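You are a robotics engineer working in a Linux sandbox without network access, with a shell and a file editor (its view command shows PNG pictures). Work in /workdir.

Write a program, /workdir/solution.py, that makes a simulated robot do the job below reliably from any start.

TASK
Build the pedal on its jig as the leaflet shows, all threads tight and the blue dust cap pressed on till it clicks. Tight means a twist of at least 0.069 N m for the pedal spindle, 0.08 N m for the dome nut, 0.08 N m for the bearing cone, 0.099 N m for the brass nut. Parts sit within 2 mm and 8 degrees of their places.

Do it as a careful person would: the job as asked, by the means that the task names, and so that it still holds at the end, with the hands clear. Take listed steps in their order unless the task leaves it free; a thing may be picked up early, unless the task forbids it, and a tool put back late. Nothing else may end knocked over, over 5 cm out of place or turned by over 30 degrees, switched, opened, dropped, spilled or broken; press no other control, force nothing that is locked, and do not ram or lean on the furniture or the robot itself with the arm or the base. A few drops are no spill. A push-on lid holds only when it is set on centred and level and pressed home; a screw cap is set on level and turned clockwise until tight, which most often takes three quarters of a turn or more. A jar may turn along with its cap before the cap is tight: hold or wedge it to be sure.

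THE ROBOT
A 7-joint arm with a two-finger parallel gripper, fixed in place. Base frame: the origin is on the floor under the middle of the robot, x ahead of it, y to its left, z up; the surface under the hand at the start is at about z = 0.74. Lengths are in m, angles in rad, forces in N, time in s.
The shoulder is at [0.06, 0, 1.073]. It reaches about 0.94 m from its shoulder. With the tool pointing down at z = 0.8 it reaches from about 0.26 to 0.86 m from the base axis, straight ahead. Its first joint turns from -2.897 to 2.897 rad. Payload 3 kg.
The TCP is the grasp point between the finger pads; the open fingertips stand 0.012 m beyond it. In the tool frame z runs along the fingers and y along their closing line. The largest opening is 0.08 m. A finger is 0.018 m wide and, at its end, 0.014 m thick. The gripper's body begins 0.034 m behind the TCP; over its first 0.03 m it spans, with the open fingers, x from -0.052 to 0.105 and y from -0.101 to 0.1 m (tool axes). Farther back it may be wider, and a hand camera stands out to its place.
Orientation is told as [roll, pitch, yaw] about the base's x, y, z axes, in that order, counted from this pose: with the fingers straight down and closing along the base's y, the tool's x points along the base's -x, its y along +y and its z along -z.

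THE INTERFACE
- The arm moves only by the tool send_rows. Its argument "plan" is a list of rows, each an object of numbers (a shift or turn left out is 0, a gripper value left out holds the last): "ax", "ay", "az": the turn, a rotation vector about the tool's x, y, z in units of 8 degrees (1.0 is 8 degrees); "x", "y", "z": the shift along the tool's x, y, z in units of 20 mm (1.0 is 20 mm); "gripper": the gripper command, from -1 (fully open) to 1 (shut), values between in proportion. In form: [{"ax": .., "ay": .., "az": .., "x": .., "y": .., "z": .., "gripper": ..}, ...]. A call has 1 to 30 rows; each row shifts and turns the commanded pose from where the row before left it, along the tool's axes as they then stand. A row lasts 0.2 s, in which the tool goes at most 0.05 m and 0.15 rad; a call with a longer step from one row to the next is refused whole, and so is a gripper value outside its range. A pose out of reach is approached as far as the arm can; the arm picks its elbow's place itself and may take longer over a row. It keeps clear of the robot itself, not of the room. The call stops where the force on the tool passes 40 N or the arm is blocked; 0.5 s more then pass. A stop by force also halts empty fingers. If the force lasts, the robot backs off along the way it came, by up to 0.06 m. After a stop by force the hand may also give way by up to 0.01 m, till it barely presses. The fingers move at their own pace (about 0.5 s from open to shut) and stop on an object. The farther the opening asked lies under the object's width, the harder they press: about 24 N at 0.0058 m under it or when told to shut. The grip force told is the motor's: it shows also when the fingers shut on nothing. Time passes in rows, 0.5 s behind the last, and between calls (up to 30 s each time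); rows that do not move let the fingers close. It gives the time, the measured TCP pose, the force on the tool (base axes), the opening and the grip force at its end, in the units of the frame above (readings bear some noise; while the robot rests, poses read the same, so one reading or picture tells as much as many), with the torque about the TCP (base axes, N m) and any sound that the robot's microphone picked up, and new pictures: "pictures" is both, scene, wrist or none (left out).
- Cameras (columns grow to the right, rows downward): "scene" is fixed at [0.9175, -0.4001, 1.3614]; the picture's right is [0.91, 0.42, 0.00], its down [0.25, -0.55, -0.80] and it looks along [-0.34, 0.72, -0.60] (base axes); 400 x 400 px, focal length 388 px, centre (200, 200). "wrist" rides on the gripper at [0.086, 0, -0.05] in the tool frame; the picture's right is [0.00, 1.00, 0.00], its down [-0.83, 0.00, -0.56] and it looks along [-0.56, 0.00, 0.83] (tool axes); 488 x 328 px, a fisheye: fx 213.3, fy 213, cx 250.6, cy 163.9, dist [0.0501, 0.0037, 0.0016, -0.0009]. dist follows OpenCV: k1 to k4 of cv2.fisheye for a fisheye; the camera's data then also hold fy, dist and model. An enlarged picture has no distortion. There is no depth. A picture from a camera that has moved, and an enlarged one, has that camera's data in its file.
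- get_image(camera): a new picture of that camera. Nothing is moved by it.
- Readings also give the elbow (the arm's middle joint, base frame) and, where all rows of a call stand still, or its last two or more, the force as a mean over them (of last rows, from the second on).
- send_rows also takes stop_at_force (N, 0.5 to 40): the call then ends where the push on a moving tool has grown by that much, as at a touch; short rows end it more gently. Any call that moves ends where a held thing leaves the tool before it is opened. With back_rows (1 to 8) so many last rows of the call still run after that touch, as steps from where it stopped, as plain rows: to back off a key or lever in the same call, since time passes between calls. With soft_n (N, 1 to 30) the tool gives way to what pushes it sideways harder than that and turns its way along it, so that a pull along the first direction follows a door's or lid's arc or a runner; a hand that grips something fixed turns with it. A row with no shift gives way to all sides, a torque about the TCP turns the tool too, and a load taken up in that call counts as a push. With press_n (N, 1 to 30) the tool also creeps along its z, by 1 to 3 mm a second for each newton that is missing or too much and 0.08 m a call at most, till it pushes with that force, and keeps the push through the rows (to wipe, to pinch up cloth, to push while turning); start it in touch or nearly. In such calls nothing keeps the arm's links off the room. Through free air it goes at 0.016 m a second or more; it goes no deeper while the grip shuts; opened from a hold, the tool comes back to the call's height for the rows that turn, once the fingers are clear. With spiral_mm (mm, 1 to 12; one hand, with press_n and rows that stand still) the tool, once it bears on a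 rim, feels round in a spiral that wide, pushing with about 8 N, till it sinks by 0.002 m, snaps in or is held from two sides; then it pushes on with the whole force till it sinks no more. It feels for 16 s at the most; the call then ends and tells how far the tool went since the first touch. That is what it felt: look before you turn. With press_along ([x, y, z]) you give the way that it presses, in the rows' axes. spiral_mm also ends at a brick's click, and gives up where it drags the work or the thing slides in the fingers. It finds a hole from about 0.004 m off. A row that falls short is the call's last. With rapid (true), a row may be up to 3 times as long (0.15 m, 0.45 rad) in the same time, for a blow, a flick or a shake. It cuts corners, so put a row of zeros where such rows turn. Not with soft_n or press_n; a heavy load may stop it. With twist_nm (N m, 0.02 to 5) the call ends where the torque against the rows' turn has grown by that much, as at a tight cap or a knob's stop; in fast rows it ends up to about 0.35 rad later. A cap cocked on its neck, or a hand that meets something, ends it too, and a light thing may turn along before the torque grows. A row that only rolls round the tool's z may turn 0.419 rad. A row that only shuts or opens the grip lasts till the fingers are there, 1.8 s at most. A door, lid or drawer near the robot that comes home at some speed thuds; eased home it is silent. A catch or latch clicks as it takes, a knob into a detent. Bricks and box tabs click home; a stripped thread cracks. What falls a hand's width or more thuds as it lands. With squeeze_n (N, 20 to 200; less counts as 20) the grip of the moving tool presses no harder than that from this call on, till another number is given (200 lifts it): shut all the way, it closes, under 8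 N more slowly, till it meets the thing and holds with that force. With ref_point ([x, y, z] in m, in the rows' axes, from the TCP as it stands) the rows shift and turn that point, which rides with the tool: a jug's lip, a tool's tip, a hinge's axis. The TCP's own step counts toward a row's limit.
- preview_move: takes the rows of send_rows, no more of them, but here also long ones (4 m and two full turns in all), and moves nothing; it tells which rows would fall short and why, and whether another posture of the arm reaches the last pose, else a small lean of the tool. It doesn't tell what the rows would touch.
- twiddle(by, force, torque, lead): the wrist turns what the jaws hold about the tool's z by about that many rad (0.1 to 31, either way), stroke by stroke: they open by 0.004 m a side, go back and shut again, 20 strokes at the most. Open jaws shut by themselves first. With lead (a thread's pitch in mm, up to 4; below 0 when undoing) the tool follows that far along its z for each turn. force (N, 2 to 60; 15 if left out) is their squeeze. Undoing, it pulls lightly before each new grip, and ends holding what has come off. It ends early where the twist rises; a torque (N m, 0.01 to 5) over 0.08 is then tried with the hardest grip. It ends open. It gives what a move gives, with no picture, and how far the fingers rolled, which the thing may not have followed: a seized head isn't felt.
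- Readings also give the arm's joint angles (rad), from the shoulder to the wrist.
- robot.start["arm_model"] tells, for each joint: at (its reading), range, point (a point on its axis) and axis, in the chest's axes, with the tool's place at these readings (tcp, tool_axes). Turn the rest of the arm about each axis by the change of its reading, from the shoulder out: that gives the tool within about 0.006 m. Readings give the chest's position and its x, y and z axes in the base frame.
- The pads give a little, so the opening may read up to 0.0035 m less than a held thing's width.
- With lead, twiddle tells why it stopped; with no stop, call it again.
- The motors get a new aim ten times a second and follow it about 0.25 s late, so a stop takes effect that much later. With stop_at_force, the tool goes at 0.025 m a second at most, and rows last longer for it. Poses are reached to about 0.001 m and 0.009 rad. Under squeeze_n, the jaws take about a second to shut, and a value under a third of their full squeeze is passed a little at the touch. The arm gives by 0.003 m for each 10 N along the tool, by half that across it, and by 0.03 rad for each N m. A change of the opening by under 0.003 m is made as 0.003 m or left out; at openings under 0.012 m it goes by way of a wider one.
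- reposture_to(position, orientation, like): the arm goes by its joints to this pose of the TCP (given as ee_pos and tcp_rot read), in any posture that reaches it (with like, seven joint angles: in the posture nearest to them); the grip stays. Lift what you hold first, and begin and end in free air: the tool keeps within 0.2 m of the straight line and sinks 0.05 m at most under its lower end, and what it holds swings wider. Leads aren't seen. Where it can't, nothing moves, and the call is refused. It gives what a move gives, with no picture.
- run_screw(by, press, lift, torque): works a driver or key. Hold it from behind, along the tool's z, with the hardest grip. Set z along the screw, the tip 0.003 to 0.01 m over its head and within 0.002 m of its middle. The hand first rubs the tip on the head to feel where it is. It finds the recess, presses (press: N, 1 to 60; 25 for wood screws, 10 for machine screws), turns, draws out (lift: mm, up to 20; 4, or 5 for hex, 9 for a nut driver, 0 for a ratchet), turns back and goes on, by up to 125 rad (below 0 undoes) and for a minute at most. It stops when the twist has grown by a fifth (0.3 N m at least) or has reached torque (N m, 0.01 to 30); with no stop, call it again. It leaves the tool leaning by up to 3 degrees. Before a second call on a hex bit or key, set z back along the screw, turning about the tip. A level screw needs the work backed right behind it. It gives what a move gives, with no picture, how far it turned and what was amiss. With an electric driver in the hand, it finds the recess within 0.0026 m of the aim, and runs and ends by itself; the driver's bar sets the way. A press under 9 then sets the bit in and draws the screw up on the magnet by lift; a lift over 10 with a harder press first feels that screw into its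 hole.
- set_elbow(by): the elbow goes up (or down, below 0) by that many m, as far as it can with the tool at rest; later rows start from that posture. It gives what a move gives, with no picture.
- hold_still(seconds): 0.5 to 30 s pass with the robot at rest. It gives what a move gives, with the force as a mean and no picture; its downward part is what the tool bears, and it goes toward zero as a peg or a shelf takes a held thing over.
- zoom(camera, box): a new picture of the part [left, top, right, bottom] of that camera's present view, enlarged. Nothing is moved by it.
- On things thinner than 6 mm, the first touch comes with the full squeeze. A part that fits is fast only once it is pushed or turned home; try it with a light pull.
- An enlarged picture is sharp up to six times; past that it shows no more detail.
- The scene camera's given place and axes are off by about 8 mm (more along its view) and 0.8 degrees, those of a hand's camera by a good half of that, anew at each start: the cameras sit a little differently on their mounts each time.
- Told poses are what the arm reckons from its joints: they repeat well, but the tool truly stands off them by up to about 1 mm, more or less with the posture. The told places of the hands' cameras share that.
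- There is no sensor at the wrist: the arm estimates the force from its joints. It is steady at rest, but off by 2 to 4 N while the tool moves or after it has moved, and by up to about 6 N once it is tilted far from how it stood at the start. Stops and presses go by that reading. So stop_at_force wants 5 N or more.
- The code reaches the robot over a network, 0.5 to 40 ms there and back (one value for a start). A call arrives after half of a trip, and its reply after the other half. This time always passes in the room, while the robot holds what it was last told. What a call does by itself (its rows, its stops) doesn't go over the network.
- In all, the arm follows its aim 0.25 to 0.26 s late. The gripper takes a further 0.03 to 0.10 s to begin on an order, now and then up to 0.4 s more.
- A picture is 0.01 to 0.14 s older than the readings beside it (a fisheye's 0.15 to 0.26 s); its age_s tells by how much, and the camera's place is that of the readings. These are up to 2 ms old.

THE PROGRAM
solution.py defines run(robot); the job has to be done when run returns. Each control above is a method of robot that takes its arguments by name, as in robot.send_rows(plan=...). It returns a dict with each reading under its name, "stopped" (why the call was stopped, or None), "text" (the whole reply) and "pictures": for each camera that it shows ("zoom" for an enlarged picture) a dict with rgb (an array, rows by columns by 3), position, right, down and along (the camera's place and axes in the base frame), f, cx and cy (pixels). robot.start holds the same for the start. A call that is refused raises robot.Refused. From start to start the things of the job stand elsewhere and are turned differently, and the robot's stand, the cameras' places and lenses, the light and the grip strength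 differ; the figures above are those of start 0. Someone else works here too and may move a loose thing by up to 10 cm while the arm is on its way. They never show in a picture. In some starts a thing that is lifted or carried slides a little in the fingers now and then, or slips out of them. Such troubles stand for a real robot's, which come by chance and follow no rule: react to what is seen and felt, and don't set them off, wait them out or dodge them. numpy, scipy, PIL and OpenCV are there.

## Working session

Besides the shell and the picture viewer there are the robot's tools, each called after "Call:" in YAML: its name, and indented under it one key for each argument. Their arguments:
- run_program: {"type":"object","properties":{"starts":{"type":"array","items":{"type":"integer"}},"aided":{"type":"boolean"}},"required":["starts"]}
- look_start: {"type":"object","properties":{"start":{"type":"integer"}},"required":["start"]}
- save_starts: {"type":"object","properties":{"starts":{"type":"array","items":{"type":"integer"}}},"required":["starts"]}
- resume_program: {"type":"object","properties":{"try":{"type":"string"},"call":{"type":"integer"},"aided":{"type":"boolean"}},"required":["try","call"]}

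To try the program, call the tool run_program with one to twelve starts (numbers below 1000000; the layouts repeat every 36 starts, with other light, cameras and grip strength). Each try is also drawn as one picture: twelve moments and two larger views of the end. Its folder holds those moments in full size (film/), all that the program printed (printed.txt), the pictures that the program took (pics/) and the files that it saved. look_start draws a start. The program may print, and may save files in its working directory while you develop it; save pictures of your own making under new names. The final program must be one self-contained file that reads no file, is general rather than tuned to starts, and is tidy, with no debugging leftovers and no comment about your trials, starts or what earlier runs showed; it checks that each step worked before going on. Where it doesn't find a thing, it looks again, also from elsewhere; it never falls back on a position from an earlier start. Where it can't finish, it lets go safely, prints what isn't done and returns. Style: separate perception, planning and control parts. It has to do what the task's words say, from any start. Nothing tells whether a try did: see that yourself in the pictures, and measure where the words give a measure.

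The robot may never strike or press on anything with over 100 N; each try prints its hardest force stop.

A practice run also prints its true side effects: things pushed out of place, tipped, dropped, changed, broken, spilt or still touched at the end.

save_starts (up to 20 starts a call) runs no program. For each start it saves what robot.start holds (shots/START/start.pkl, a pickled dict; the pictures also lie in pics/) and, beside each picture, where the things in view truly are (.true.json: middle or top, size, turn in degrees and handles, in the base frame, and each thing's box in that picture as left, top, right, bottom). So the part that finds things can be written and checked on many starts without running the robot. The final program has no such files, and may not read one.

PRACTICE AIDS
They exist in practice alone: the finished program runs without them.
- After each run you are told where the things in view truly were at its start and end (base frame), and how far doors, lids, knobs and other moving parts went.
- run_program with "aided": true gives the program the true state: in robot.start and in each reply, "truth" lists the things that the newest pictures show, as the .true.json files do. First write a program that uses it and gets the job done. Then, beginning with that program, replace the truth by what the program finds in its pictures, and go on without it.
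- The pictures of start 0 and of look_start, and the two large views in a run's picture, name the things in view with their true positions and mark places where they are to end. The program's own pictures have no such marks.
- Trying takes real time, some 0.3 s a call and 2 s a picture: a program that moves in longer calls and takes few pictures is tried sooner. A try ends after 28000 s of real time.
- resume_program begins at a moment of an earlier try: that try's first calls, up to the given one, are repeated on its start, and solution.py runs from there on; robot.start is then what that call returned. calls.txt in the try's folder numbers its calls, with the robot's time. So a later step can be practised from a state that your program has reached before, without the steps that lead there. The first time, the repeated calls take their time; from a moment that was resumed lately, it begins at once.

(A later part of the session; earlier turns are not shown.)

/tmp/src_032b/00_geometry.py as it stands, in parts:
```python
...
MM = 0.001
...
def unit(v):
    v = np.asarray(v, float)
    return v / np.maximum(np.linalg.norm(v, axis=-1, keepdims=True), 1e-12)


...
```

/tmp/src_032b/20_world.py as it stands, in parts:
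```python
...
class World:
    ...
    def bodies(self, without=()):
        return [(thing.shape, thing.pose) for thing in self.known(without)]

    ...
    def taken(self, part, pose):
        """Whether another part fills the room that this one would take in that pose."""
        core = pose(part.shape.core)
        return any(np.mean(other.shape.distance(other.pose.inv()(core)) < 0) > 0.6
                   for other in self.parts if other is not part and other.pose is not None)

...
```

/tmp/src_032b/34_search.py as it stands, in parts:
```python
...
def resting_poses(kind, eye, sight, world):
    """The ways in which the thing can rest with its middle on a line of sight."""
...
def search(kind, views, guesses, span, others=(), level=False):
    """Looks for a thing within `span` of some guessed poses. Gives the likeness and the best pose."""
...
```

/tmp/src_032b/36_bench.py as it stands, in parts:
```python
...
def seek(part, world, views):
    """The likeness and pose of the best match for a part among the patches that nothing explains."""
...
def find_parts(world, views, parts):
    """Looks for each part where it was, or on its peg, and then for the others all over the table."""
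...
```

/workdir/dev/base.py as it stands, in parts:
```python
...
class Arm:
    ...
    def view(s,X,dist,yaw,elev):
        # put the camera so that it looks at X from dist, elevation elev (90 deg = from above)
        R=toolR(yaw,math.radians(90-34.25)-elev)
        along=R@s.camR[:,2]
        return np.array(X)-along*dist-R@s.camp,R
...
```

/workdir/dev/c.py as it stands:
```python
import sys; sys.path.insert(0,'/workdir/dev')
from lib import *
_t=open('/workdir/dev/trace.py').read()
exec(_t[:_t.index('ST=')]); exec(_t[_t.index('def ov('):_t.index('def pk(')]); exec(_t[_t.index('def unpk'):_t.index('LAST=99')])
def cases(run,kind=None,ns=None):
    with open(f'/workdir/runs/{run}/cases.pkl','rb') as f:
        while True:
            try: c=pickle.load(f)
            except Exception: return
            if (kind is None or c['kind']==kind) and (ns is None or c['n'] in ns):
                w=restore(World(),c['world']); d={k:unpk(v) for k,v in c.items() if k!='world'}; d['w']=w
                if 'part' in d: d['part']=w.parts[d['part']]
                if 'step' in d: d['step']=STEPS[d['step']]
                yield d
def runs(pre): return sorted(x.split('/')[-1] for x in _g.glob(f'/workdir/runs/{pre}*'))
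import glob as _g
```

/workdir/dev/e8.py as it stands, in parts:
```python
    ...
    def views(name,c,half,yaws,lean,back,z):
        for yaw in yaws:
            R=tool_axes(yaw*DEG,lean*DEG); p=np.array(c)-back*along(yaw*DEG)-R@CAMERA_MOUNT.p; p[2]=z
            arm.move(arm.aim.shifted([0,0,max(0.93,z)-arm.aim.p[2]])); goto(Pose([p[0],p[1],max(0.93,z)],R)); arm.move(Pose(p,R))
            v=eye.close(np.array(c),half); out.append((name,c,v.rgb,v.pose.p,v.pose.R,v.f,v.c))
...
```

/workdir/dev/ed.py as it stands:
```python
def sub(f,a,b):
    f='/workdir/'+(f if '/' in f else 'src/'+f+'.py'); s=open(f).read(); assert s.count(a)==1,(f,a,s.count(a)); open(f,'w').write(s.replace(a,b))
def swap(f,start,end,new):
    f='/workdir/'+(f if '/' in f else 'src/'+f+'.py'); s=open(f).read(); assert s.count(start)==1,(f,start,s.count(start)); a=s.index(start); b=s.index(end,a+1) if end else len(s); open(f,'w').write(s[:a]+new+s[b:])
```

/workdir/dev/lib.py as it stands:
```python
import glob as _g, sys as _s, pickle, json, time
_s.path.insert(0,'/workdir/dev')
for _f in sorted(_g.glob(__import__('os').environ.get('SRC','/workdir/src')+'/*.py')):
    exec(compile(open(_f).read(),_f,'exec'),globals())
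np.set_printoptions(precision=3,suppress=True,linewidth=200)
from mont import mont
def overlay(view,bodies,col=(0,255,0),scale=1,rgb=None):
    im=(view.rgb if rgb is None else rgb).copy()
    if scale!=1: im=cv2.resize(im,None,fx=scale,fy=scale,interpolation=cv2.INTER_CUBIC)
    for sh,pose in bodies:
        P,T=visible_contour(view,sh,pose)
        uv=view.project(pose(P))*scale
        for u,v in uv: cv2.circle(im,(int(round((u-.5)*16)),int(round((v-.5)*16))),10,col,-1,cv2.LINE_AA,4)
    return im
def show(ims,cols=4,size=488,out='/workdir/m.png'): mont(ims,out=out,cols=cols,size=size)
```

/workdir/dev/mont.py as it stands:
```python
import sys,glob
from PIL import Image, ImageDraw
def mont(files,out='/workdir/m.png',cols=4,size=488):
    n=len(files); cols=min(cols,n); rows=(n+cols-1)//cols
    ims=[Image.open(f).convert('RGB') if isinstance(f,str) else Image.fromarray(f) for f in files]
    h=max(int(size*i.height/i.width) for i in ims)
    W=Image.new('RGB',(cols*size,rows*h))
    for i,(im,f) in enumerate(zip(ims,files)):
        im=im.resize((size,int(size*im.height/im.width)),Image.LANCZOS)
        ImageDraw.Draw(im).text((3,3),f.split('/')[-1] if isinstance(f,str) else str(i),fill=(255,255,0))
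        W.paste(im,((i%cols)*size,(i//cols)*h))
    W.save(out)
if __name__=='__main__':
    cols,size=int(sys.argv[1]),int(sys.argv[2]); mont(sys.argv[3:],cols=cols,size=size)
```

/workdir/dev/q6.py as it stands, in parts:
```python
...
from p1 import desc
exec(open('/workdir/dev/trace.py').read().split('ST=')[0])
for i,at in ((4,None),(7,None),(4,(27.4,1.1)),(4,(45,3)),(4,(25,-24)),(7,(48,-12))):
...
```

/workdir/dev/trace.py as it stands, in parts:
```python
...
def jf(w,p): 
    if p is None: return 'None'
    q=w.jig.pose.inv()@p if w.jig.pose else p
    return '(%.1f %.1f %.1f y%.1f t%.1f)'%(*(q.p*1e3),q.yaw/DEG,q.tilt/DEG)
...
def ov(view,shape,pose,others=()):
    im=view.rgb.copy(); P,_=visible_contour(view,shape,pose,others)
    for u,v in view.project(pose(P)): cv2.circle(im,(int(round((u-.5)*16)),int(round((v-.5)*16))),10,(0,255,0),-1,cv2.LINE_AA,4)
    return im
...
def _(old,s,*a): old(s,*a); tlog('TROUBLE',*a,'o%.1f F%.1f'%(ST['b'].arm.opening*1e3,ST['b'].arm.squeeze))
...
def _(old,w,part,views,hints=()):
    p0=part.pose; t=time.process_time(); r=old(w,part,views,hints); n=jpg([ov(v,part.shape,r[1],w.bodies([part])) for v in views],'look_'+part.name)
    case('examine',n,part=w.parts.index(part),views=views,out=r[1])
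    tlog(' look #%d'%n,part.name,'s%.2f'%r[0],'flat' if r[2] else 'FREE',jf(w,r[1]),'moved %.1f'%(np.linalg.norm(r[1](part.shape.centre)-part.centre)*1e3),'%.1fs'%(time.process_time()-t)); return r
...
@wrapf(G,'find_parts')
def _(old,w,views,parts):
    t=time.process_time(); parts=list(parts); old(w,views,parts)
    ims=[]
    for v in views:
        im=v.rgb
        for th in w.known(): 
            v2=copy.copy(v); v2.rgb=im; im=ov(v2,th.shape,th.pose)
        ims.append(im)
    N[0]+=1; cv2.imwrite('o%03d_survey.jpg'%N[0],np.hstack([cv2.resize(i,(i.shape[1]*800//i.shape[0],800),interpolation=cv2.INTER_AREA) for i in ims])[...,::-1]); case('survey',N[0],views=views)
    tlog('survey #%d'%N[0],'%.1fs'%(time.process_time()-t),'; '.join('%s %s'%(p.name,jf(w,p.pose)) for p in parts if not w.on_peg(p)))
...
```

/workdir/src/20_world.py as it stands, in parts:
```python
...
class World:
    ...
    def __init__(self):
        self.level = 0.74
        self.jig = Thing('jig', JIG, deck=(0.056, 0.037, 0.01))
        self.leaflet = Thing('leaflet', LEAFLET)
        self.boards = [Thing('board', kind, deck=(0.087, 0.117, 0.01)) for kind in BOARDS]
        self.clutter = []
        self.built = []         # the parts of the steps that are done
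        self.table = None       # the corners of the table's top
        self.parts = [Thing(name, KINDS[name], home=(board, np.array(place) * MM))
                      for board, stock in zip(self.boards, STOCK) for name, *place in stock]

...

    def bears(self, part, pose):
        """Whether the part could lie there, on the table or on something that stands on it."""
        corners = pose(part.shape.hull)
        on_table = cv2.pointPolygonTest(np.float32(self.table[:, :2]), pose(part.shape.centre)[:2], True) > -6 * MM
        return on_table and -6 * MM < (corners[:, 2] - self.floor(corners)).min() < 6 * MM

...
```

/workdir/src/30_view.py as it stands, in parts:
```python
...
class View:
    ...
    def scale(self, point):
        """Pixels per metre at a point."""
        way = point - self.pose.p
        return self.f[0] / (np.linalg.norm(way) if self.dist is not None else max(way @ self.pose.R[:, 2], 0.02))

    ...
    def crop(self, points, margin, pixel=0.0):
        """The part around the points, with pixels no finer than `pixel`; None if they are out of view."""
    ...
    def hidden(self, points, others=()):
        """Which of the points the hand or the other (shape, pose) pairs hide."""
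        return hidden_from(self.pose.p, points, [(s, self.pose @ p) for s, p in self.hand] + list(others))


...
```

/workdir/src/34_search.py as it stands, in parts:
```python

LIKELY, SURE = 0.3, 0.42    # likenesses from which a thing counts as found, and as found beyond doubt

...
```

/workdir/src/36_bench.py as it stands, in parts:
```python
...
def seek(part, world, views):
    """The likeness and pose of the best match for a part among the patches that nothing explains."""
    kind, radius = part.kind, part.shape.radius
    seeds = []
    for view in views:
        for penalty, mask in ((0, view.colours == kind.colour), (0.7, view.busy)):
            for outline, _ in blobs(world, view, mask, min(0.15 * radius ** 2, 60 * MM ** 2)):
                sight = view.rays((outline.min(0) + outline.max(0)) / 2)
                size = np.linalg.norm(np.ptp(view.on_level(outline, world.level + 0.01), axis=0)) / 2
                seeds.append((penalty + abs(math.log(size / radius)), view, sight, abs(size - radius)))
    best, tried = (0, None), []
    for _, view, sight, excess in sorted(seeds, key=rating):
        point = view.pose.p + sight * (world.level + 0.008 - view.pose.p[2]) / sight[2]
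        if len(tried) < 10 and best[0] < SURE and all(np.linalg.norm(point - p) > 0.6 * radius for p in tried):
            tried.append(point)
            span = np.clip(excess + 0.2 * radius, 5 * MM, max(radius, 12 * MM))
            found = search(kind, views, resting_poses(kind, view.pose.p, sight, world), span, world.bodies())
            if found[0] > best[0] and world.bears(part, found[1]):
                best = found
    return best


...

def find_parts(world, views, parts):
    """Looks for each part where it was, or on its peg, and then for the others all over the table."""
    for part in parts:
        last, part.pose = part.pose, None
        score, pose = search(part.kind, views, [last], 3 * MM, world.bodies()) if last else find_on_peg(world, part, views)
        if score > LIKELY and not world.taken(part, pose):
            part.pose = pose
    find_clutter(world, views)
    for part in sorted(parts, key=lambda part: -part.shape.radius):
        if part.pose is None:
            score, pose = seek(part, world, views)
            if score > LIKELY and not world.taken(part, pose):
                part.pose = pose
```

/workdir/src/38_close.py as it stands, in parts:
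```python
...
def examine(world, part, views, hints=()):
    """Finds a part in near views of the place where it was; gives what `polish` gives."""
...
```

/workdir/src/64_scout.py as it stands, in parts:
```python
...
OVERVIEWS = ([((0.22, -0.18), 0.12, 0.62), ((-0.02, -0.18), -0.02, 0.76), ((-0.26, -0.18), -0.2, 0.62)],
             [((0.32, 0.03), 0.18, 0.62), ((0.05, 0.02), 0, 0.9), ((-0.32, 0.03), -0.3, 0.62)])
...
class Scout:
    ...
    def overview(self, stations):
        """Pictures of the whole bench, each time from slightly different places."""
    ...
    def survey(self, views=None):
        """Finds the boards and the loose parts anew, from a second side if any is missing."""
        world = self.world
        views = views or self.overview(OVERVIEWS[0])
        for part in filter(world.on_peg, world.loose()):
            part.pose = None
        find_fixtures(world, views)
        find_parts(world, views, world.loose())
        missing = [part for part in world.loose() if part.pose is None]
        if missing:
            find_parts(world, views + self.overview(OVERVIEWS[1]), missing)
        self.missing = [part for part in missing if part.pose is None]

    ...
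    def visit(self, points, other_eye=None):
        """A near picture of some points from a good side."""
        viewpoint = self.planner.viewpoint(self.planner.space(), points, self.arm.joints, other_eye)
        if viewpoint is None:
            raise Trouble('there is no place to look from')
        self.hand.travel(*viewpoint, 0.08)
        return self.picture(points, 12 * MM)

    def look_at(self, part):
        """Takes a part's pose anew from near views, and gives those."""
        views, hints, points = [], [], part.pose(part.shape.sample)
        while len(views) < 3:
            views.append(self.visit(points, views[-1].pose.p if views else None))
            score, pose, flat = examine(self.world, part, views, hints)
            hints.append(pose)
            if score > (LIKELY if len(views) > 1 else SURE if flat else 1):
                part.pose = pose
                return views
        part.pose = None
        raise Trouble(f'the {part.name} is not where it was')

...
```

```bash
cd /workdir/dev; cat > r3.py <<'E'
from c import *
ims=[]
for c in cases('033_start110','survey',[10]):
    w=c['w']; P=w.jig.pose([0.007,-0.069,0.005])
    for v in c['views']:
        cr=v.crop([P],0.05)
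        if cr is None: continue
        print(cr.rgb.shape, v.scale(P))
        pal=np.array([[0,0,0],[150,100,50],[128,128,128],[255,255,255],[30,30,30],[0,128,128],[0,0,255],[255,0,0],[255,160,0],[200,200,0]],np.uint8)
        ims.append(np.vstack([cv2.resize(i,(400,400),interpolation=cv2.INTER_NEAREST) for i in (cr.rgb,pal[cr.colours],np.uint8(np.dstack([cr.busy]*3))*255)]))
cv2.imwrite('/workdir/m.png',np.hstack(ims)[...,::-1])
E
python3 r3.py
```

```text
(203, 203, 3) 2025.5322188200394
(203, 203, 3) 2025.5477646158186
(203, 203, 3) 2025.6159866259993
```

View /workdir/m.png

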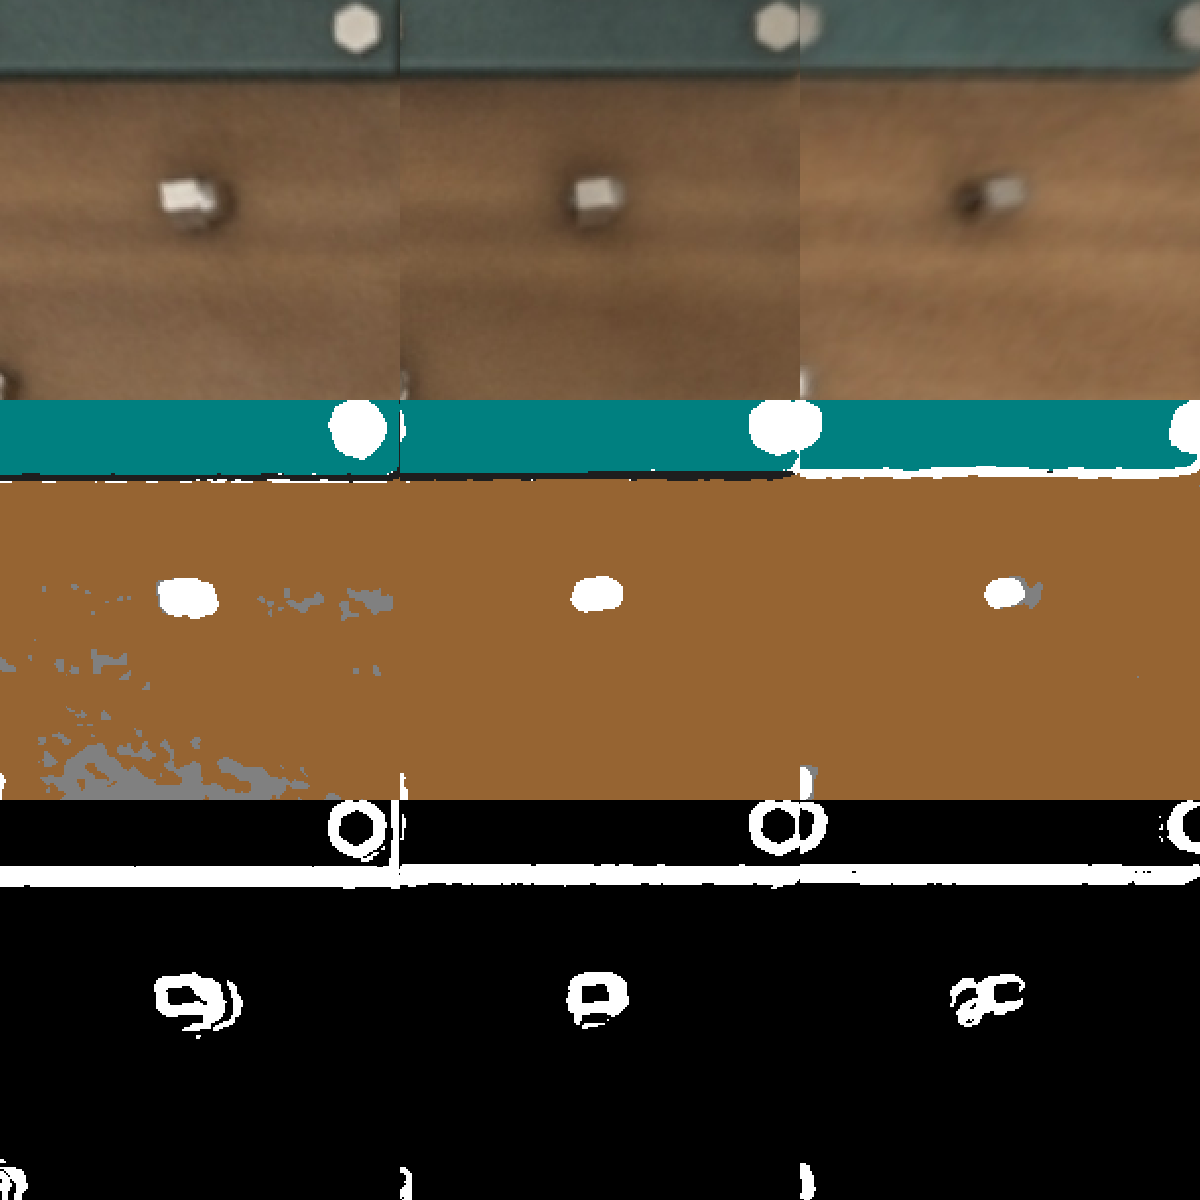

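```bash
cd /workdir; grep -n "class Eye" -A62 src/32_fit.py;  grep -h " look #.*dome" runs/03[34]_*/log.txt | sed -E 's/.* s([0-9.]+) (flat|FREE).*/\1/' | python3 -c "
import sys,numpy as np
v=np.array([float(l) for l in sys.stdin]); print(np.histogram(v,np.arange(0,1.01,0.05)))"
```

```text
169:class Eye:
170-    """Takes calibrated pictures."""
171-
172-    def __init__(self, robot, arm):
173-        self.robot, self.arm = robot, arm
174-        self.calibration = arm.calibration
175-        picture = (robot.start.get('pictures') or {}).get('wrist')
176-        self.lens = View(picture or robot.get_image(camera='wrist')['pictures']['wrist'])
177-
178-    def _wrap(self, picture):
179-        view = View(picture)
180-        view.joints, view.opening = self.arm.joints, self.arm.opening
181-        self.calibration.apply(view)
182-        return view
183-
184-    def camera_at(self, tool):
185-        return tool @ CAMERA_MOUNT @ self.calibration.camera
186-
187-    def wide(self):
188-        self.arm.settle()
189-        return self._wrap(self.robot.get_image(camera='wrist')['pictures']['wrist'])
190-
191-    def window(self, points, tool):
192-        """The square of the wide picture that holds the points, or None if they lie outside it."""
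193-        pixels = self.lens.project(np.atleast_2d(points), self.camera_at(tool))
194-        low, high = np.maximum(pixels.min(0), 0), np.minimum(pixels.max(0), self.lens.size)
195-        if (high < low).any():
196-            return None
197-        half = np.clip((high - low).max() / 2, 28, 125)
198-        centre = np.clip((low + high) / 2, half, self.lens.size - half)
199-        return [float(x) for x in (*(centre - half), *(centre + half))]
200-
201-    def close(self, points, margin=6 * MM):
202-        """An enlarged picture of the points and their surroundings, or None if they are out of view."""
203-        self.arm.settle()
204-        around = margin * np.vstack([np.eye(3), -np.eye(3)])
205-        window = self.window((np.atleast_2d(points)[:, None] + around).reshape(-1, 3), self.arm.pose)
206-        if window is None:
207-            return None
208-        view = self._wrap(self.robot.zoom(camera='wrist', box=window)['pictures']['zoom'])
209-        self.arm.sighted(view.tool)
210-        return view
211-
212-    def panorama(self, frame, span, pixel=0.5 * MM):
213-        """Joins enlarged pictures into one that looks straight down on a rectangle of the bench."""
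214-        wide = self.wide()
215-        eye, R = wide.pose.p, frame.R * [1, -1, -1]
216-        size = np.round(np.array(span) / pixel).astype(int)
217-        centre = size / 2 - ((frame.p - eye) @ R)[:2] / pixel
218-        total = np.zeros((size[1], size[0], 4), np.float32)
219-        view = View(dict(rgb=total[..., :3], position=eye, right=R[:, 0], down=R[:, 1], along=R[:, 2],
220-                         f=(eye[2] - frame.p[2]) / pixel, cx=centre[0], cy=centre[1]))
221-        cuts = [steps(length, 0.31) * n for length, n in zip(span, size)]
222-        for xs, ys in itertools.product(*[zip(cut, cut[1:]) for cut in cuts]):
223-            corners = np.array(list(itertools.product(xs, ys)))
224-            tile = self.close(view.on_level(corners, frame.p[2]), 12 * MM)
225-            if tile is None:
226-                continue
227-            probes = np.stack(np.meshgrid(*[np.linspace(10, n - 10, 30) for n in tile.size]), -1)
228-            seen = wide.project(tile.pose.p + tile.rays(probes))
229-            gains = sample(wide.rgb, seen).sum(2) / (sample(tile.rgb, probes).sum(2) + 1.0)
230-            fade = [np.clip(np.minimum(np.arange(n), np.arange(n)[::-1]) / 40, 0, 1) for n in tile.size[::-1]]
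231-            layer = np.dstack([tile.rgb * np.median(gains), np.ones(tile.size[::-1])]) * np.outer(*fade)[..., None]
(array([  2,   4,   1,   5,   5,   1,   1,   4,   3,   2,   0,   0,   0,
         1,  32, 202,  86,  70,   9,   0]), array([0.  , 0.05, 0.1 , 0.15, 0.2 , 0.25, 0.3 , 0.35, 0.4 , 0.45, 0.5 ,
       0.55, 0.6 , 0.65, 0.7 , 0.75, 0.8 , 0.85, 0.9 , 0.95, 1.  ]))
```

```bash
cd /workdir/dev; grep -h " look #.*cage s0.4" ../runs/03*/log.txt -B1 -A2 | cut -c1-140; cat > r3.py <<'E'
from c import *
import lib
for c in cases('033_start110','survey',[10]):
    w=c['w']; P=w.jig.pose([0.007,-0.069,0.005]); views=c['views']
    part=[p for p in w.parts if p.name=='dome nut'][1]; part.pose=None
    old=lib.search
    def s2(*a,**k):
        r=old(*a,**k); print('%.2f'%r[0],jf(w,r[1]),jf(w,a[2][0]),a[3]); return r
    lib.search=s2
    r=seek(part,w,views); print(r[0],jf(w,r[1]))
    for v in views:
        s2(part.kind,views,resting_poses(part.kind,v.pose.p,unit(P-v.pose.p),w),5*MM,w.bodies())
E
python3 r3.py
```

```text
1185 679 == STEP 12 cage real 1970 cpu 134
1190 682  look #97 cage s0.48 FREE (-105.5 -128.1 23.3 y4.6 t0.0) moved 1.9 0.3s
1193 685  look #98 cage s0.80 flat (-106.0 -127.7 22.8 y-9.4 t0.3) moved 1.2 0.6s
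1193 685  plan fitting cage c2.8 w22 pad[0 4] pick f119 l0 o32 > f-180 l0 z153 o32 0.3s
--
1275 711 == STEP 12 cage real 1988 cpu 137
1281 714  look #97 cage s0.47 FREE (-156.0 -167.8 23.6 y-4.2 t0.0) moved 2.1 0.3s
1285 717  look #98 cage s0.79 flat (-156.6 -167.4 23.0 y-18.4 t0.2) moved 1.3 0.7s
1285 717  plan fitting cage c2.8 w22 pad[0 4] pick f120 l0 o32 > f-180 l0 z153 o32 0.3s
0.40 (1.1 -69.3 3.2 y127.6 t79.3) (5.8 -67.2 -0.0 y53.4 t0.0) 0.005
0.21 (-504.4 -64.1 5.6 y-11.0 t95.1) (-495.7 -57.8 -0.0 y53.4 t0.0) 0.005
0.13 (-506.5 -105.6 11.7 y-105.7 t168.4) (-501.6 -103.6 -0.1 y53.4 t0.0) 0.005
0.38 (-0.1 -68.7 4.4 y-85.3 t89.9) (1.4 -69.2 -0.0 y53.4 t0.0) 0.005
0.32 (-135.6 -82.8 19.2 y65.6 t79.8) (-125.9 -95.5 10.0 y53.4 t0.0) 0.005
0.20 (337.7 127.1 3.4 y-125.1 t90.0) (320.7 128.7 0.0 y53.4 t0.0) 0.005
0.15 (-464.8 80.7 7.4 y71.3 t100.0) (-471.1 88.9 -0.0 y53.4 t0.0) 0.005
0.11 (-504.7 87.8 5.5 y-99.3 t86.7) (-499.6 81.8 -0.0 y53.4 t0.0) 0.005
0.62 (-165.2 -90.8 13.6 y94.4 t15.4) (-164.7 -101.8 10.0 y53.4 t0.0) 0.005
0.6184823826753143 (-165.2 -90.8 13.6 y94.4 t15.4)
0.39 (-0.2 -69.9 5.3 y69.0 t95.4) (7.4 -69.3 -0.0 y53.4 t0.0) 0.005
0.37 (-0.3 -68.9 5.3 y-16.7 t95.8) (6.8 -69.3 -0.0 y53.4 t0.0) 0.005
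0.38 (9.7 -69.6 6.2 y156.4 t112.0) (6.2 -69.3 -0.0 y53.4 t0.0) 0.005
```

```bash
cd /workdir/dev; cat >> r3.py <<'E'
    for p in w.parts: print(p.name,jf(w,p.pose),end='; ')
    ims=[]
    for v in views:
        cr=v.crop([r[1].p],0.04)
        if cr is None: continue
        k=3; big=copy.copy(cr); big.rgb=cv2.resize(cr.rgb,None,fx=k,fy=k,interpolation=cv2.INTER_CUBIC); big.size=cr.size*k; big.f=cr.f*k; big.c=cr.c*k
        ims.append(np.vstack([cv2.resize(i,(400,400)) for i in (big.rgb,ov(big,part.shape,r[1],w.bodies()))]))
    cv2.imwrite('/workdir/m.png',np.hstack(ims)[...,::-1])
E
python3 r3.py | tail -1; sed -n '/def edge_hits/,/^def fit_pose/p' ../src/32_fit.py ../src/30_view.py; sed -n '/^def edge_support/,/^$/p' ../src/3*.py
```

```text
seal (-230.5 -140.5 24.1 y3.5 t0.1); cage (-171.0 -136.4 22.3 y-3.7 t0.1); cage (-109.7 -133.4 22.4 y3.5 t0.1); cup plate (-173.5 -85.2 24.2 y-176.6 t0.1); barrel (-141.2 40.8 10.1 y-2.4 t0.1); spindle (-226.0 35.9 11.9 y3.3 t0.1); rod plate (-324.6 32.7 0.1 y71.4 t0.1); washer (220.1 -76.0 22.4 y2.7 t0.0); cone (162.1 -78.8 20.4 y4.8 t0.0); brass nut (277.9 -73.4 20.3 y65.8 t0.0); cap (297.8 -118.5 8.3 y44.6 t0.8); reflector (158.8 -19.7 10.3 y-177.6 t0.1); reflector (216.8 -16.5 10.3 y1.6 t0.0); block (63.2 -176.2 -0.9 y-25.5 t0.4); block (3.5 86.1 -1.3 y-123.4 t0.2); dome nut (-47.1 -114.7 -1.9 y60.2 t3.1); dome nut None; def edge_hits(view, shape, pose, others):
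    """For each visible edge point, how well the picture confirms it (0 to 1) and the direction across it."""
    found = measure_edges(view, shape, pose, 0.8 * MM, others)
    if found is None:
        return np.zeros(0), np.zeros((0, 3))
    _, ways, offset, trust, pixel = found
    return np.minimum(1, 2.5 * trust) * np.exp(-0.5 * (offset / max(0.3 * MM, 0.7 * pixel)) ** 2), ways


def edge_support(shape, pose, views, others=()):
    """The share of the shape's visible edges that the pictures confirm, and how many were tried.

    Edges of each direction have a say, so that one long straight edge proves little.
    """
    good, total = np.zeros((2, len(views), 4))
    for i, view in enumerate(views):
        hits, ways = edge_hits(view, shape, pose, others)
        across = ways @ view.pose.R[:, :2] @ [1, 1j]
        bins = np.round((np.angle(across) - np.angle(np.sum(across ** 2)) / 2) * 4 / math.pi).astype(int) % 4
        good[i], total[i] = np.bincount(bins, hits, 4), np.bincount(bins, minlength=4)
    return np.sum(good / np.sqrt(np.maximum(total, 1))) / max(np.sqrt(total).sum(), 1), total.sum()


class Calibration:
    """How the wrist camera truly sits on the hand, and the offsets of the joints' readings."""

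    PRIOR = np.r_[4 * MM, 4 * MM, 6 * MM, [0.6 * DEG] * 3, [0.001] * 5]

    def __init__(self, kinematics):
        self.kinematics = kinematics
        self.values = np.zeros(11)

    @property
    def camera(self):
        return Pose(self.values[:3], rot(self.values[3:6]))

    def arm(self, joints):
        """The transform from the told frame to the true one in this posture."""
        points, axes = self.kinematics.axes(joints)
        turns = axes[1:6] * self.values[6:, None]
        return Pose(np.cross(points[1:6], turns).sum(0), rot(turns.sum(0)))

    def apply(self, view):
        view.pose = self.arm(view.joints) @ view.told @ self.camera @ view.swivel
        back = (CAMERA_MOUNT @ self.camera @ view.swivel).inv()
        view.tool = view.pose @ back
        view.hand = [(PALM, back)] + [(FINGERS[s], back @ Pose(s * view.opening / 2 * Y)) for s in FINGERS]

    def solve(self, jig, jig_views, finger_views):
        """Fits the calibration and the jig's pose to views of the jig and of the fingers."""
        rows = []
        for view in jig_views:
            matcher = Matcher(JIG, [view], jig(JIG.shape.centre), 0.02, 2 * MM)
            shift = matcher.best(jig, 1.5 * MM * lattice(13, 13, 0))[1].p - jig.p
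            found = measure_edges(view, JIG.shape, jig, MM)
            if found:
                points, ways, _, trust, pixel = found
                rows.append(self._rows(view, (points, ways, ways @ shift, np.ones_like(trust), pixel), jig, 20 * MM))
        level = jig.p[2]
        jig = self._adjust(jig, rows, 20 * MM, level)
        for i, reach in enumerate(np.array([3, 2, 1.3, 0.8, 1.5, 1, 0.7, 0.5, 0.35, 0.3]) * MM):
            rows = []
            for view in jig_views + finger_views * (i > 3):
                self.apply(view)
                of_jig = any(view is v for v in jig_views)
                targets = [(JIG.shape, jig)] if of_jig else [(s, view.pose @ p) for s, p in view.hand[1:]]
                for shape, pose in targets:
                    found = measure_edges(view, shape, pose, reach, raw=not of_jig)
                    if found:
                        rows.append(self._rows(view, found, jig if of_jig else None, reach))
            jig = self._adjust(jig, rows, reach, level)
        for view in jig_views + finger_views:
            self.apply(view)
        return jig

    def _adjust(self, jig, rows, reach, level):
        stiffness = np.diag(1 / np.r_[self.PRIOR, 20 * MM, 20 * MM, MM, 0.1] ** 2)
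        step, shifts = np.zeros(15), np.zeros((len(rows), 3))
        for rounds in range(6):
            H, g, blocks = stiffness.copy(), -stiffness @ np.r_[self.values, 0, 0, jig.p[2] - level, 0], []
            for (J, S, offset, weight, slack), shift in zip(rows, shifts):
                w = weight * robust(offset - J @ step - S @ shift, reach * (2 if rounds == 0 else 1))
                cross = S.T @ (J * w[:, None])
                inverse = np.linalg.inv(S.T @ (S * w[:, None]) + np.eye(3) / slack ** 2)
                own = S.T @ (w * offset)
                H += J.T @ (J * w[:, None]) - cross.T @ inverse @ cross
                g += J.T @ (w * offset) - cross.T @ inverse @ own
                blocks.append((inverse, cross, own))
            step = np.linalg.solve(H, g)
            shifts = np.array([inverse @ (own - cross @ step) for inverse, cross, own in blocks])
        self.values += step[:11]
        return jig.turned(step[14] * Z).shifted(step[11:14])

    def _rows(self, view, found, jig, reach):
        points, ways, offset, trust, pixel = found
        J = np.zeros((len(points), 15))
        J[:, :3] = -ways @ view.pose.R
        J[:, 3:6] = -np.cross(points - view.pose.p, ways) @ view.pose.R
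        if jig is not None:
            for k, (point, axis) in enumerate(list(zip(*self.kinematics.axes(view.joints)))[1:6]):
                J[:, 6 + k] = -np.cross(points - point, ways) @ axis
            J[:, 11:14] = ways
            J[:, 14] = np.cross(points - jig.p, ways)[:, 2]
        weight = trust * min(1, 60 / len(points)) / max(0.5 * pixel, 0.06 * MM, 0.12 * reach) ** 2
        return J, ways, offset, weight, (0.05 if jig is None else 0.15) * MM


class Eye:
    """Takes calibrated pictures."""

    def __init__(self, robot, arm):
        self.robot, self.arm = robot, arm
        self.calibration = arm.calibration
        picture = (robot.start.get('pictures') or {}).get('wrist')
        self.lens = View(picture or robot.get_image(camera='wrist')['pictures']['wrist'])

    def _wrap(self, picture):
        view = View(picture)
        view.joints, view.opening = self.arm.joints, self.arm.opening
        self.calibration.apply(view)
        return view

    def camera_at(self, tool):
        return tool @ CAMERA_MOUNT @ self.calibration.camera

    def wide(self):
        self.arm.settle()
        return self._wrap(self.robot.get_image(camera='wrist')['pictures']['wrist'])

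    def window(self, points, tool):
        """The square of the wide picture that holds the points, or None if they lie outside it."""
        pixels = self.lens.project(np.atleast_2d(points), self.camera_at(tool))
        low, high = np.maximum(pixels.min(0), 0), np.minimum(pixels.max(0), self.lens.size)
        if (high < low).any():
            return None
        half = np.clip((high - low).max() / 2, 28, 125)
        centre = np.clip((low + high) / 2, half, self.lens.size - half)
        return [float(x) for x in (*(centre - half), *(centre + half))]

    def close(self, points, margin=6 * MM):
        """An enlarged picture of the points and their surroundings, or None if they are out of view."""
        self.arm.settle()
        around = margin * np.vstack([np.eye(3), -np.eye(3)])
        window = self.window((np.atleast_2d(points)[:, None] + around).reshape(-1, 3), self.arm.pose)
        if window is None:
            return None
        view = self._wrap(self.robot.zoom(camera='wrist', box=window)['pictures']['zoom'])
        self.arm.sighted(view.tool)
        return view

    def panorama(self, frame, span, pixel=0.5 * MM):
        """Joins enlarged pictures into one that looks straight down on a rectangle of the bench."""
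        wide = self.wide()
        eye, R = wide.pose.p, frame.R * [1, -1, -1]
        size = np.round(np.array(span) / pixel).astype(int)
        centre = size / 2 - ((frame.p - eye) @ R)[:2] / pixel
        total = np.zeros((size[1], size[0], 4), np.float32)
        view = View(dict(rgb=total[..., :3], position=eye, right=R[:, 0], down=R[:, 1], along=R[:, 2],
                         f=(eye[2] - frame.p[2]) / pixel, cx=centre[0], cy=centre[1]))
        cuts = [steps(length, 0.31) * n for length, n in zip(span, size)]
        for xs, ys in itertools.product(*[zip(cut, cut[1:]) for cut in cuts]):
            corners = np.array(list(itertools.product(xs, ys)))
            tile = self.close(view.on_level(corners, frame.p[2]), 12 * MM)
            if tile is None:
                continue
            probes = np.stack(np.meshgrid(*[np.linspace(10, n - 10, 30) for n in tile.size]), -1)
            seen = wide.project(tile.pose.p + tile.rays(probes))
            gains = sample(wide.rgb, seen).sum(2) / (sample(tile.rgb, probes).sum(2) + 1.0)
            fade = [np.clip(np.minimum(np.arange(n), np.arange(n)[::-1]) / 40, 0, 1) for n in tile.size[::-1]]
            layer = np.dstack([tile.rgb * np.median(gains), np.ones(tile.size[::-1])]) * np.outer(*fade)[..., None]
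            source = tile.project(view.on_level(corners, frame.p[2]))
            warp = cv2.getPerspectiveTransform(np.float32(source - 0.5), np.float32(corners - 0.5))
            total += cv2.warpPerspective(layer.astype(np.float32), warp, tuple(map(int, size)))
        view.rgb = np.clip(total[..., :3] / np.maximum(total[..., 3:], 1e-6), 0, 255).astype(np.uint8)
        view.told, view.joints, view.opening = wide.told, wide.joints, wide.opening
        view.swivel = wide.pose.inv() @ view.pose
        self.calibration.apply(view)
        return view

# ----------------------------------------------------------------------------------------------
# Perception
# ----------------------------------------------------------------------------------------------

class View:
    """A picture with its camera. Pixel (0, 0) is the top left corner of the first pixel."""

    def __init__(self, picture):
        self.rgb = np.ascontiguousarray(picture['rgb'])
        self.size = np.array(self.rgb.shape[1::-1])
        axes = np.array([picture['right'], picture['down'], picture['along']], float).T
        self.told = Pose(picture['position'], Rotation.from_matrix(axes).as_matrix())
        self.pose = self.told
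        self.swivel = Pose()    # from the real camera to this picture's
        self.f = np.array([picture['f'], picture.get('fy', picture['f'])], float)
        self.c = np.array([picture['cx'], picture['cy']], float)
        self.dist = np.array(picture['dist'], float) if picture.get('model') == 'fisheye' else None
        self.hand = []          # the hand's shapes and their poses in the camera's frame

    def _bent(self, angle):
        return angle * (1 + sum(k * angle ** (2 * i + 2) for i, k in enumerate(self.dist)))

    def project(self, points, pose=None):
        pose = pose or self.pose
        q = (points - pose.p) @ pose.R
        if self.dist is None:
            return q[..., :2] / np.maximum(q[..., 2:], 1e-4) * self.f + self.c
        r = np.maximum(np.linalg.norm(q[..., :2], axis=-1, keepdims=True), 1e-9)
        return q[..., :2] / r * self._bent(np.arctan2(r, q[..., 2:])) * self.f + self.c

    def rays(self, pixels):
        q = (np.asarray(pixels, float) - self.c) / self.f
        r = np.maximum(np.linalg.norm(q, axis=-1, keepdims=True), 1e-9)
        angles = np.linspace(0, 1.5, 300)
        angle = np.arctan(r) if self.dist is None else np.interp(r, self._bent(angles), angles)
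        return np.concatenate([q / r * np.sin(angle), np.cos(angle)], -1) @ self.pose.R.T

    def on_level(self, pixels, z):
        rays = self.rays(pixels)
        return self.pose.p + rays * (z - self.pose.p[2]) / np.minimum(rays[..., 2:], -1e-3)

    def inside(self, pixels, margin=2):
        return ((pixels > margin) & (pixels < self.size - margin)).all(-1)

    def scale(self, point):
        """Pixels per metre at a point."""
        way = point - self.pose.p
        return self.f[0] / (np.linalg.norm(way) if self.dist is not None else max(way @ self.pose.R[:, 2], 0.02))

    def tone(self):
        """Brightness and two colour differences on a logarithmic scale; the latter fade in the grainy darks."""
        smooth = cv2.GaussianBlur(self.rgb.astype(np.float32), (0, 0), 0.7)
        r, g, b = cv2.split(1.3 * cv2.log(smooth + 70))
        return cv2.merge([cv2.log(smooth + 14).mean(2), r - b, 1.2 * (g - (r + b) / 2)])

    def colours(self):
        """The colour class of each pixel, judged against the bench's wood."""
        r, g, b = cv2.split(cv2.log(cv2.GaussianBlur(self.rgb.astype(np.float32), (0, 0), 1.0) + 6))
        light, red, blue = (r + g + b) / 3, r - g, b - g
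        probes = np.stack([light[::5, ::5], red[::5, ::5], blue[::5, ::5]], -1).reshape(-1, 3)
        wood = probes[(probes[:, 1] > 0.08) & (probes[:, 2] < -0.15) & (probes[:, 2] > -0.6)]
        if len(wood) > 0.05 * len(probes):
            wood = np.median(wood[wood[:, 0] <= np.percentile(wood[:, 0], 60)], 0)
        else:
            wood = np.median(probes[:, 0]), 0.25, -0.3
        light, red, blue = light - wood[0], red - wood[1], blue - wood[2]
        classes = np.full(light.shape, WOOD, np.uint8)
        grey = blue - red > 0.27
        for colour, where in ((BOARD, (light > 0.1) & (red < -0.03)), (METAL, grey),
                              (BLACK, (light < -0.95) | grey & (light < -0.45)), (TEAL, red < -0.35),
                              (BLUE, blue > 0.48), (BRASS, blue < -0.17), (AMBER, (blue < -0.25) & (red > 0.13)),
                              (RED, red + blue > 0.3), (UNSEEN, self.rgb.max(2) == 0)):
            classes[where] = colour
        return classes

    def busy(self):
        """Where the picture has sharper edges than wood has."""
        slope = sum(cv2.Sobel(self.tone, cv2.CV_32F, *order) ** 2 for order in ((1, 0), (0, 1))).sum(2)
        seen = cv2.erode(np.uint8(self.colours != UNSEEN), np.ones((15, 15), np.uint8)) > 0
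        return seen & (slope > (8 * 0.045) ** 2)

    def crop(self, points, margin, pixel=0.0):
        """The part around the points, with pixels no finer than `pixel`; None if they are out of view."""
        points = np.atleast_2d(points)
        scale, pixels = self.scale(points.mean(0)), self.project(points)
        low = np.maximum(pixels.min(0) - margin * scale, 0).astype(int)
        high = np.minimum(pixels.max(0) + margin * scale, self.size).astype(int)
        size = ((high - low) / max(1, pixel * scale)).astype(int)
        if (size < 12).any():
            return None
        window, part = np.s_[low[1]:high[1], low[0]:high[0]], copy.copy(self)
        part.__dict__.pop('tone', None)
        part.rgb = cv2.resize(self.rgb[window], tuple(size), interpolation=cv2.INTER_AREA)
        part.colours = cv2.resize(self.colours[window], tuple(size), interpolation=cv2.INTER_NEAREST_EXACT)
        part.size, part.f, part.c = size, self.f * size / (high - low), (self.c - low) * size / (high - low)
        return part

    def colour_at(self, points):
        pixels = self.project(points)
        column, row = np.moveaxis(np.clip(pixels, 0, self.size - 1).astype(int), -1, 0)
        ahead = (points - self.pose.p) @ self.pose.R[:, 2] > 0
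        return np.where(self.inside(pixels) & ahead, self.colours[row, column], UNSEEN)

    def covered(self, solids, grow):
        """The pixels that the convex solids (arrays of corners) cover, widened by `grow` pixels."""
        mask = np.zeros(self.rgb.shape[:2], np.uint8)
        for corners in solids:
            pixels = np.clip(self.project(corners), -1e4, 1e4).astype(np.int32)
            cv2.fillConvexPoly(mask, cv2.convexHull(pixels), 1)
        return cv2.dilate(mask, np.ones((2 * grow + 1,) * 2, np.uint8)) > 0

    def hidden(self, points, others=()):
        """Which of the points the hand or the other (shape, pose) pairs hide."""
        return hidden_from(self.pose.p, points, [(s, self.pose @ p) for s, p in self.hand] + list(others))


def hidden_from(eye, points, bodies):
    """Which of the points the (shape, pose) pairs hide from an eye."""
    hidden, rays = np.zeros(len(points), bool), unit(points - eye)
    for shape, pose in bodies:
        to_centre = pose(shape.centre) - eye
        near = ~hidden & (to_centre @ to_centre - (rays @ to_centre) ** 2 < (shape.radius + MM) ** 2)
        if near.any():
            back = pose.inv()
            hidden[near] = shape.hides(back(points[near]), back(eye))
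    return hidden


def sample(image, pixels):
    pixels = (pixels - 0.5).astype(np.float32)
    return cv2.remap(image, pixels[..., 0], pixels[..., 1], cv2.INTER_LINEAR, borderMode=cv2.BORDER_REPLICATE)


def visible_contour(view, shape, pose, others=(), most=500):
    """Points and tangents (shape's frame) of the shape's edges that show in the view."""
    eye = pose.inv()(view.pose.p)
    points, tangents = shape.contour(eye)
    keep = np.flatnonzero(view.inside(view.project(pose(points))))
    keep = keep[::1 + len(keep) // (2 * most)]
    keep = keep[~shape.hides(points[keep], eye)]
    keep = keep[~view.hidden(pose(points[keep]), others)]
    return points[keep], tangents[keep]


def image_normals(view, points, tangents):
    pixels = view.project(points)
    run = unit(view.project(points + 1e-4 * tangents) - pixels)
    return pixels, np.stack([-run[:, 1], run[:, 0]], 1)


def find_edges(view, pixels, normals, reach):
    """Offset along each normal to the best edge within `reach` pixels, and that edge's strength."""
    step = max(0.5, reach / 14)
    offsets = np.arange(-round(reach / step) - 3, round(reach / step) + 4) * step
    lines = pixels[:, None] + offsets[None, :, None] * normals[:, None]
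    run = np.stack([normals[:, 1], -normals[:, 0]], 1)[:, None]
    profile = sum(sample(view.tone, lines + k * run) for k in (-1.5, 0, 1.5)) / 3
    k = 2 if step < 0.8 else 1
    slope = np.linalg.norm(profile[:, 2 * k:] - profile[:, :-2 * k], axis=2)
    offsets = offsets[k:-k]
    mid, left, right = slope[:, 1:-1], slope[:, :-2], slope[:, 2:]
    merit = (mid >= left) * (mid > right) * np.sqrt(mid) * np.exp(-0.7 * (offsets[1:-1] / reach) ** 2)
    best = (np.arange(len(pixels)), merit.argmax(1))
    curve = np.minimum(left[best] - 2 * mid[best] + right[best], -1e-6)
    fine = np.clip(0.5 * (left[best] - right[best]) / curve, -0.5, 0.5)
    return offsets[1:-1][best[1]] + fine * step, mid[best] * (merit[best] > 0)


def edge_weight(strength):
    return np.clip((strength - 0.025) / 0.1, 0, 1)


def edge_support(shape, pose, views, others=()):
    """The share of the shape's visible edges that the pictures confirm, and how many were tried.
```

View /workdir/m.png

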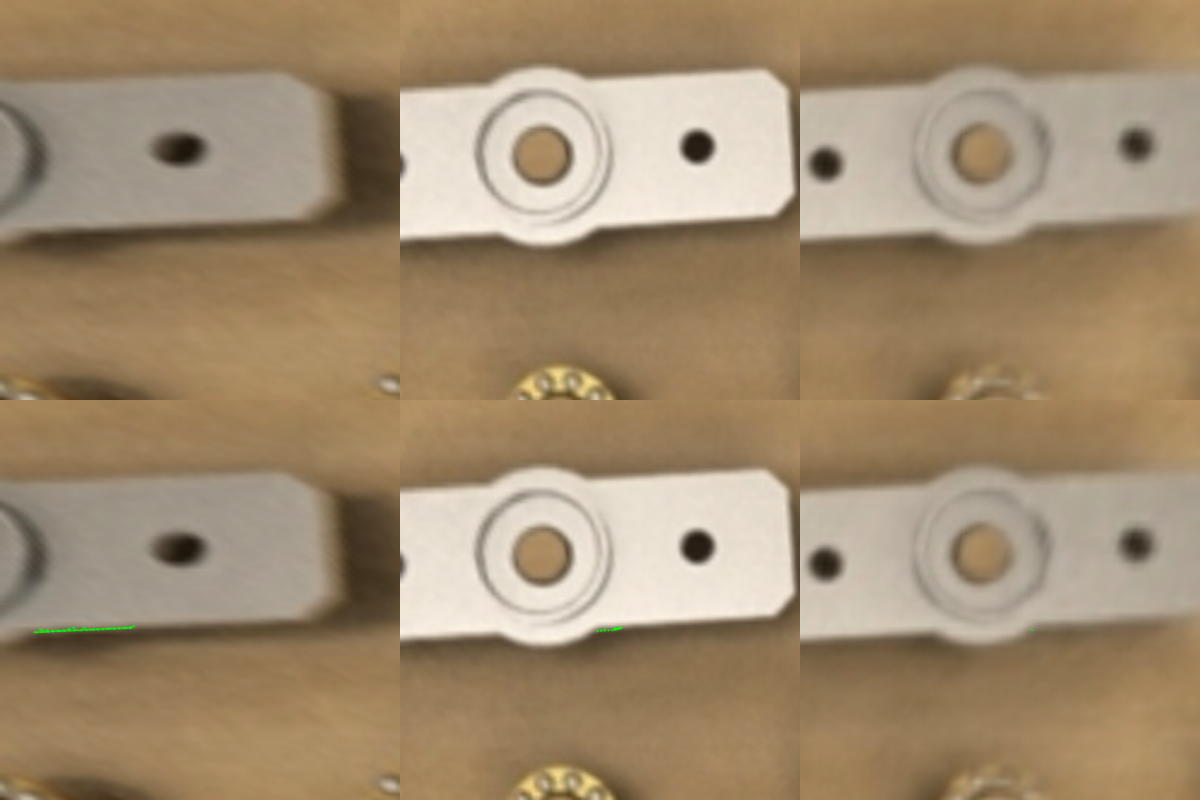

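```bash
cd /workdir/dev; cat > e2.py <<'E'
from ed import *
sub('34_search','''LIKELY, SURE = 0.3, 0.42    # likenesses from which a thing counts as found, and as found beyond doubt''',
'''# Likenesses from which a place is worth a visit, a thing counts as found, as found beyond doubt, and as well seen.
FAINT, LIKELY, SURE, CLEAR = 0.18, 0.3, 0.42, 0.52''')
sub('36_bench','''            found = search(kind, views, resting_poses(kind, view.pose.p, sight, world), span, world.bodies())
            if found[0] > best[0] and world.bears(part, found[1]):
                best = found
''','''            score, pose = search(kind, views, resting_poses(kind, view.pose.p, sight, world), span, world.bodies())
            exposed = max(np.mean(~view.hidden(pose(part.shape.core), world.bodies())) for view in views)
            score *= min(1, exposed / 0.6) * 0.6 ** world.letdowns(part, pose)
            if score > best[0] and world.bears(part, pose) and not world.taken(part, pose):
                best = score, pose
''')
sub('36_bench','def find_parts(world, views, parts):','def find_parts(world, views, parts, least=LIKELY):')
sub('36_bench','''            if score > LIKELY and not world.taken(part, pose):
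                part.pose = pose

''' if False else '''            score, pose = seek(part, world, views)
            if score > LIKELY and not world.taken(part, pose):
                part.pose = pose
''','''            score, pose = seek(part, world, views)
            part.pose = pose if score > least else None
''')
sub('64_scout','find_parts(world, views + self.overview(OVERVIEWS[1]), missing)','find_parts(world, views + self.overview(OVERVIEWS[1]), missing, FAINT)')
sub('64_scout','''        while len(views) < 3:
            views.append(self.visit(points, views[-1].pose.p if views else None))
            score, pose, flat = examine(self.world, part, views, hints)
            hints.append(pose)
            if score > (LIKELY if len(views) > 1 else SURE if flat else 1):
                part.pose = pose
                return views
        part.pose = None
''','''        enough = SURE if self.world.letdowns(part, part.pose) else CLEAR
        while len(views) < 3:
            views.append(self.visit(points, views[-1].pose.p if views else None))
            score, pose, flat = examine(self.world, part, views, hints)
            hints.append(pose)
            if score > enough and (flat or len(views) > 1):
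                part.pose = pose
                return views
        self.world.mirages.append((part.kind, part.centre))
        part.pose = None
''')
sub('20_world','''        self.table = None ''','''        self.mirages = []       # kinds and places of parts that a near look did not bear out
        self.table = None ''')
sub('20_world','''    def bears(self''','''    def letdowns(self, part, pose):
        """How often such a part was looked for in vain near that pose."""
        centre = pose(part.shape.centre)
        return sum(kind is part.kind and np.linalg.norm(place - centre) < 0.012 for kind, place in self.mirages)

    def bears(self''')
sub('dev/trace.py','''def _(old,w,views,parts):
    t=time.process_time(); parts=list(parts); old(w,views,parts)''','''def _(old,w,views,parts,*a):
    t=time.process_time(); parts=list(parts); old(w,views,parts,*a)''')
E
python3 e2.py; python3 r3.py | head -11 | cut -c1-100; cat s5.py | head -20
```

```text
0.40 (1.1 -69.3 3.2 y127.6 t79.3) (5.8 -67.2 -0.0 y53.4 t0.0) 0.005
0.21 (-504.4 -64.1 5.6 y-11.0 t95.1) (-495.7 -57.8 -0.0 y53.4 t0.0) 0.005
0.13 (-506.5 -105.6 11.7 y-105.7 t168.4) (-501.6 -103.6 -0.1 y53.4 t0.0) 0.005
0.38 (-0.1 -68.7 4.4 y-85.3 t89.9) (1.4 -69.2 -0.0 y53.4 t0.0) 0.005
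0.32 (-135.6 -82.8 19.2 y65.6 t79.8) (-125.9 -95.5 10.0 y53.4 t0.0) 0.005
0.20 (337.7 127.1 3.4 y-125.1 t90.0) (320.7 128.7 0.0 y53.4 t0.0) 0.005
0.15 (-464.8 80.7 7.4 y71.3 t100.0) (-471.1 88.9 -0.0 y53.4 t0.0) 0.005
0.11 (-504.7 87.8 5.5 y-99.3 t86.7) (-499.6 81.8 -0.0 y53.4 t0.0) 0.005
0.62 (-165.2 -90.8 13.6 y94.4 t15.4) (-164.7 -101.8 10.0 y53.4 t0.0) 0.005
0.38 (-494.6 -83.4 4.1 y-145.3 t75.6) (-495.9 -81.7 -0.0 y53.4 t0.0) 0.005603526405326822
0.40261682162179424 (1.1 -69.3 3.2 y127.6 t79.3)
from s4 import *
import sys
for i in list(map(int,sys.argv[1:])) or SEEN:
    vs,w,cal=fixtures(i); t=time.time(); find_parts(w,vs,w.parts)
    print(i,'%.1fs'%(time.time()-t),len(w.clutter),end='')
    for p in w.parts:
        if p.name in ('rod plate','block','dome nut','cap') or p.pose is None: print(' ',p.name[:3],err(i,p,p.pose).replace('tilt','') if p.pose else 'MISSING',end=';')
    print()
    pickle.dump([(t.pose.p,t.pose.R) if t.pose else None for t in [w.jig,w.leaflet]+w.boards+w.parts],open(f'/workdir/data/w{i}.pkl','wb'))
```

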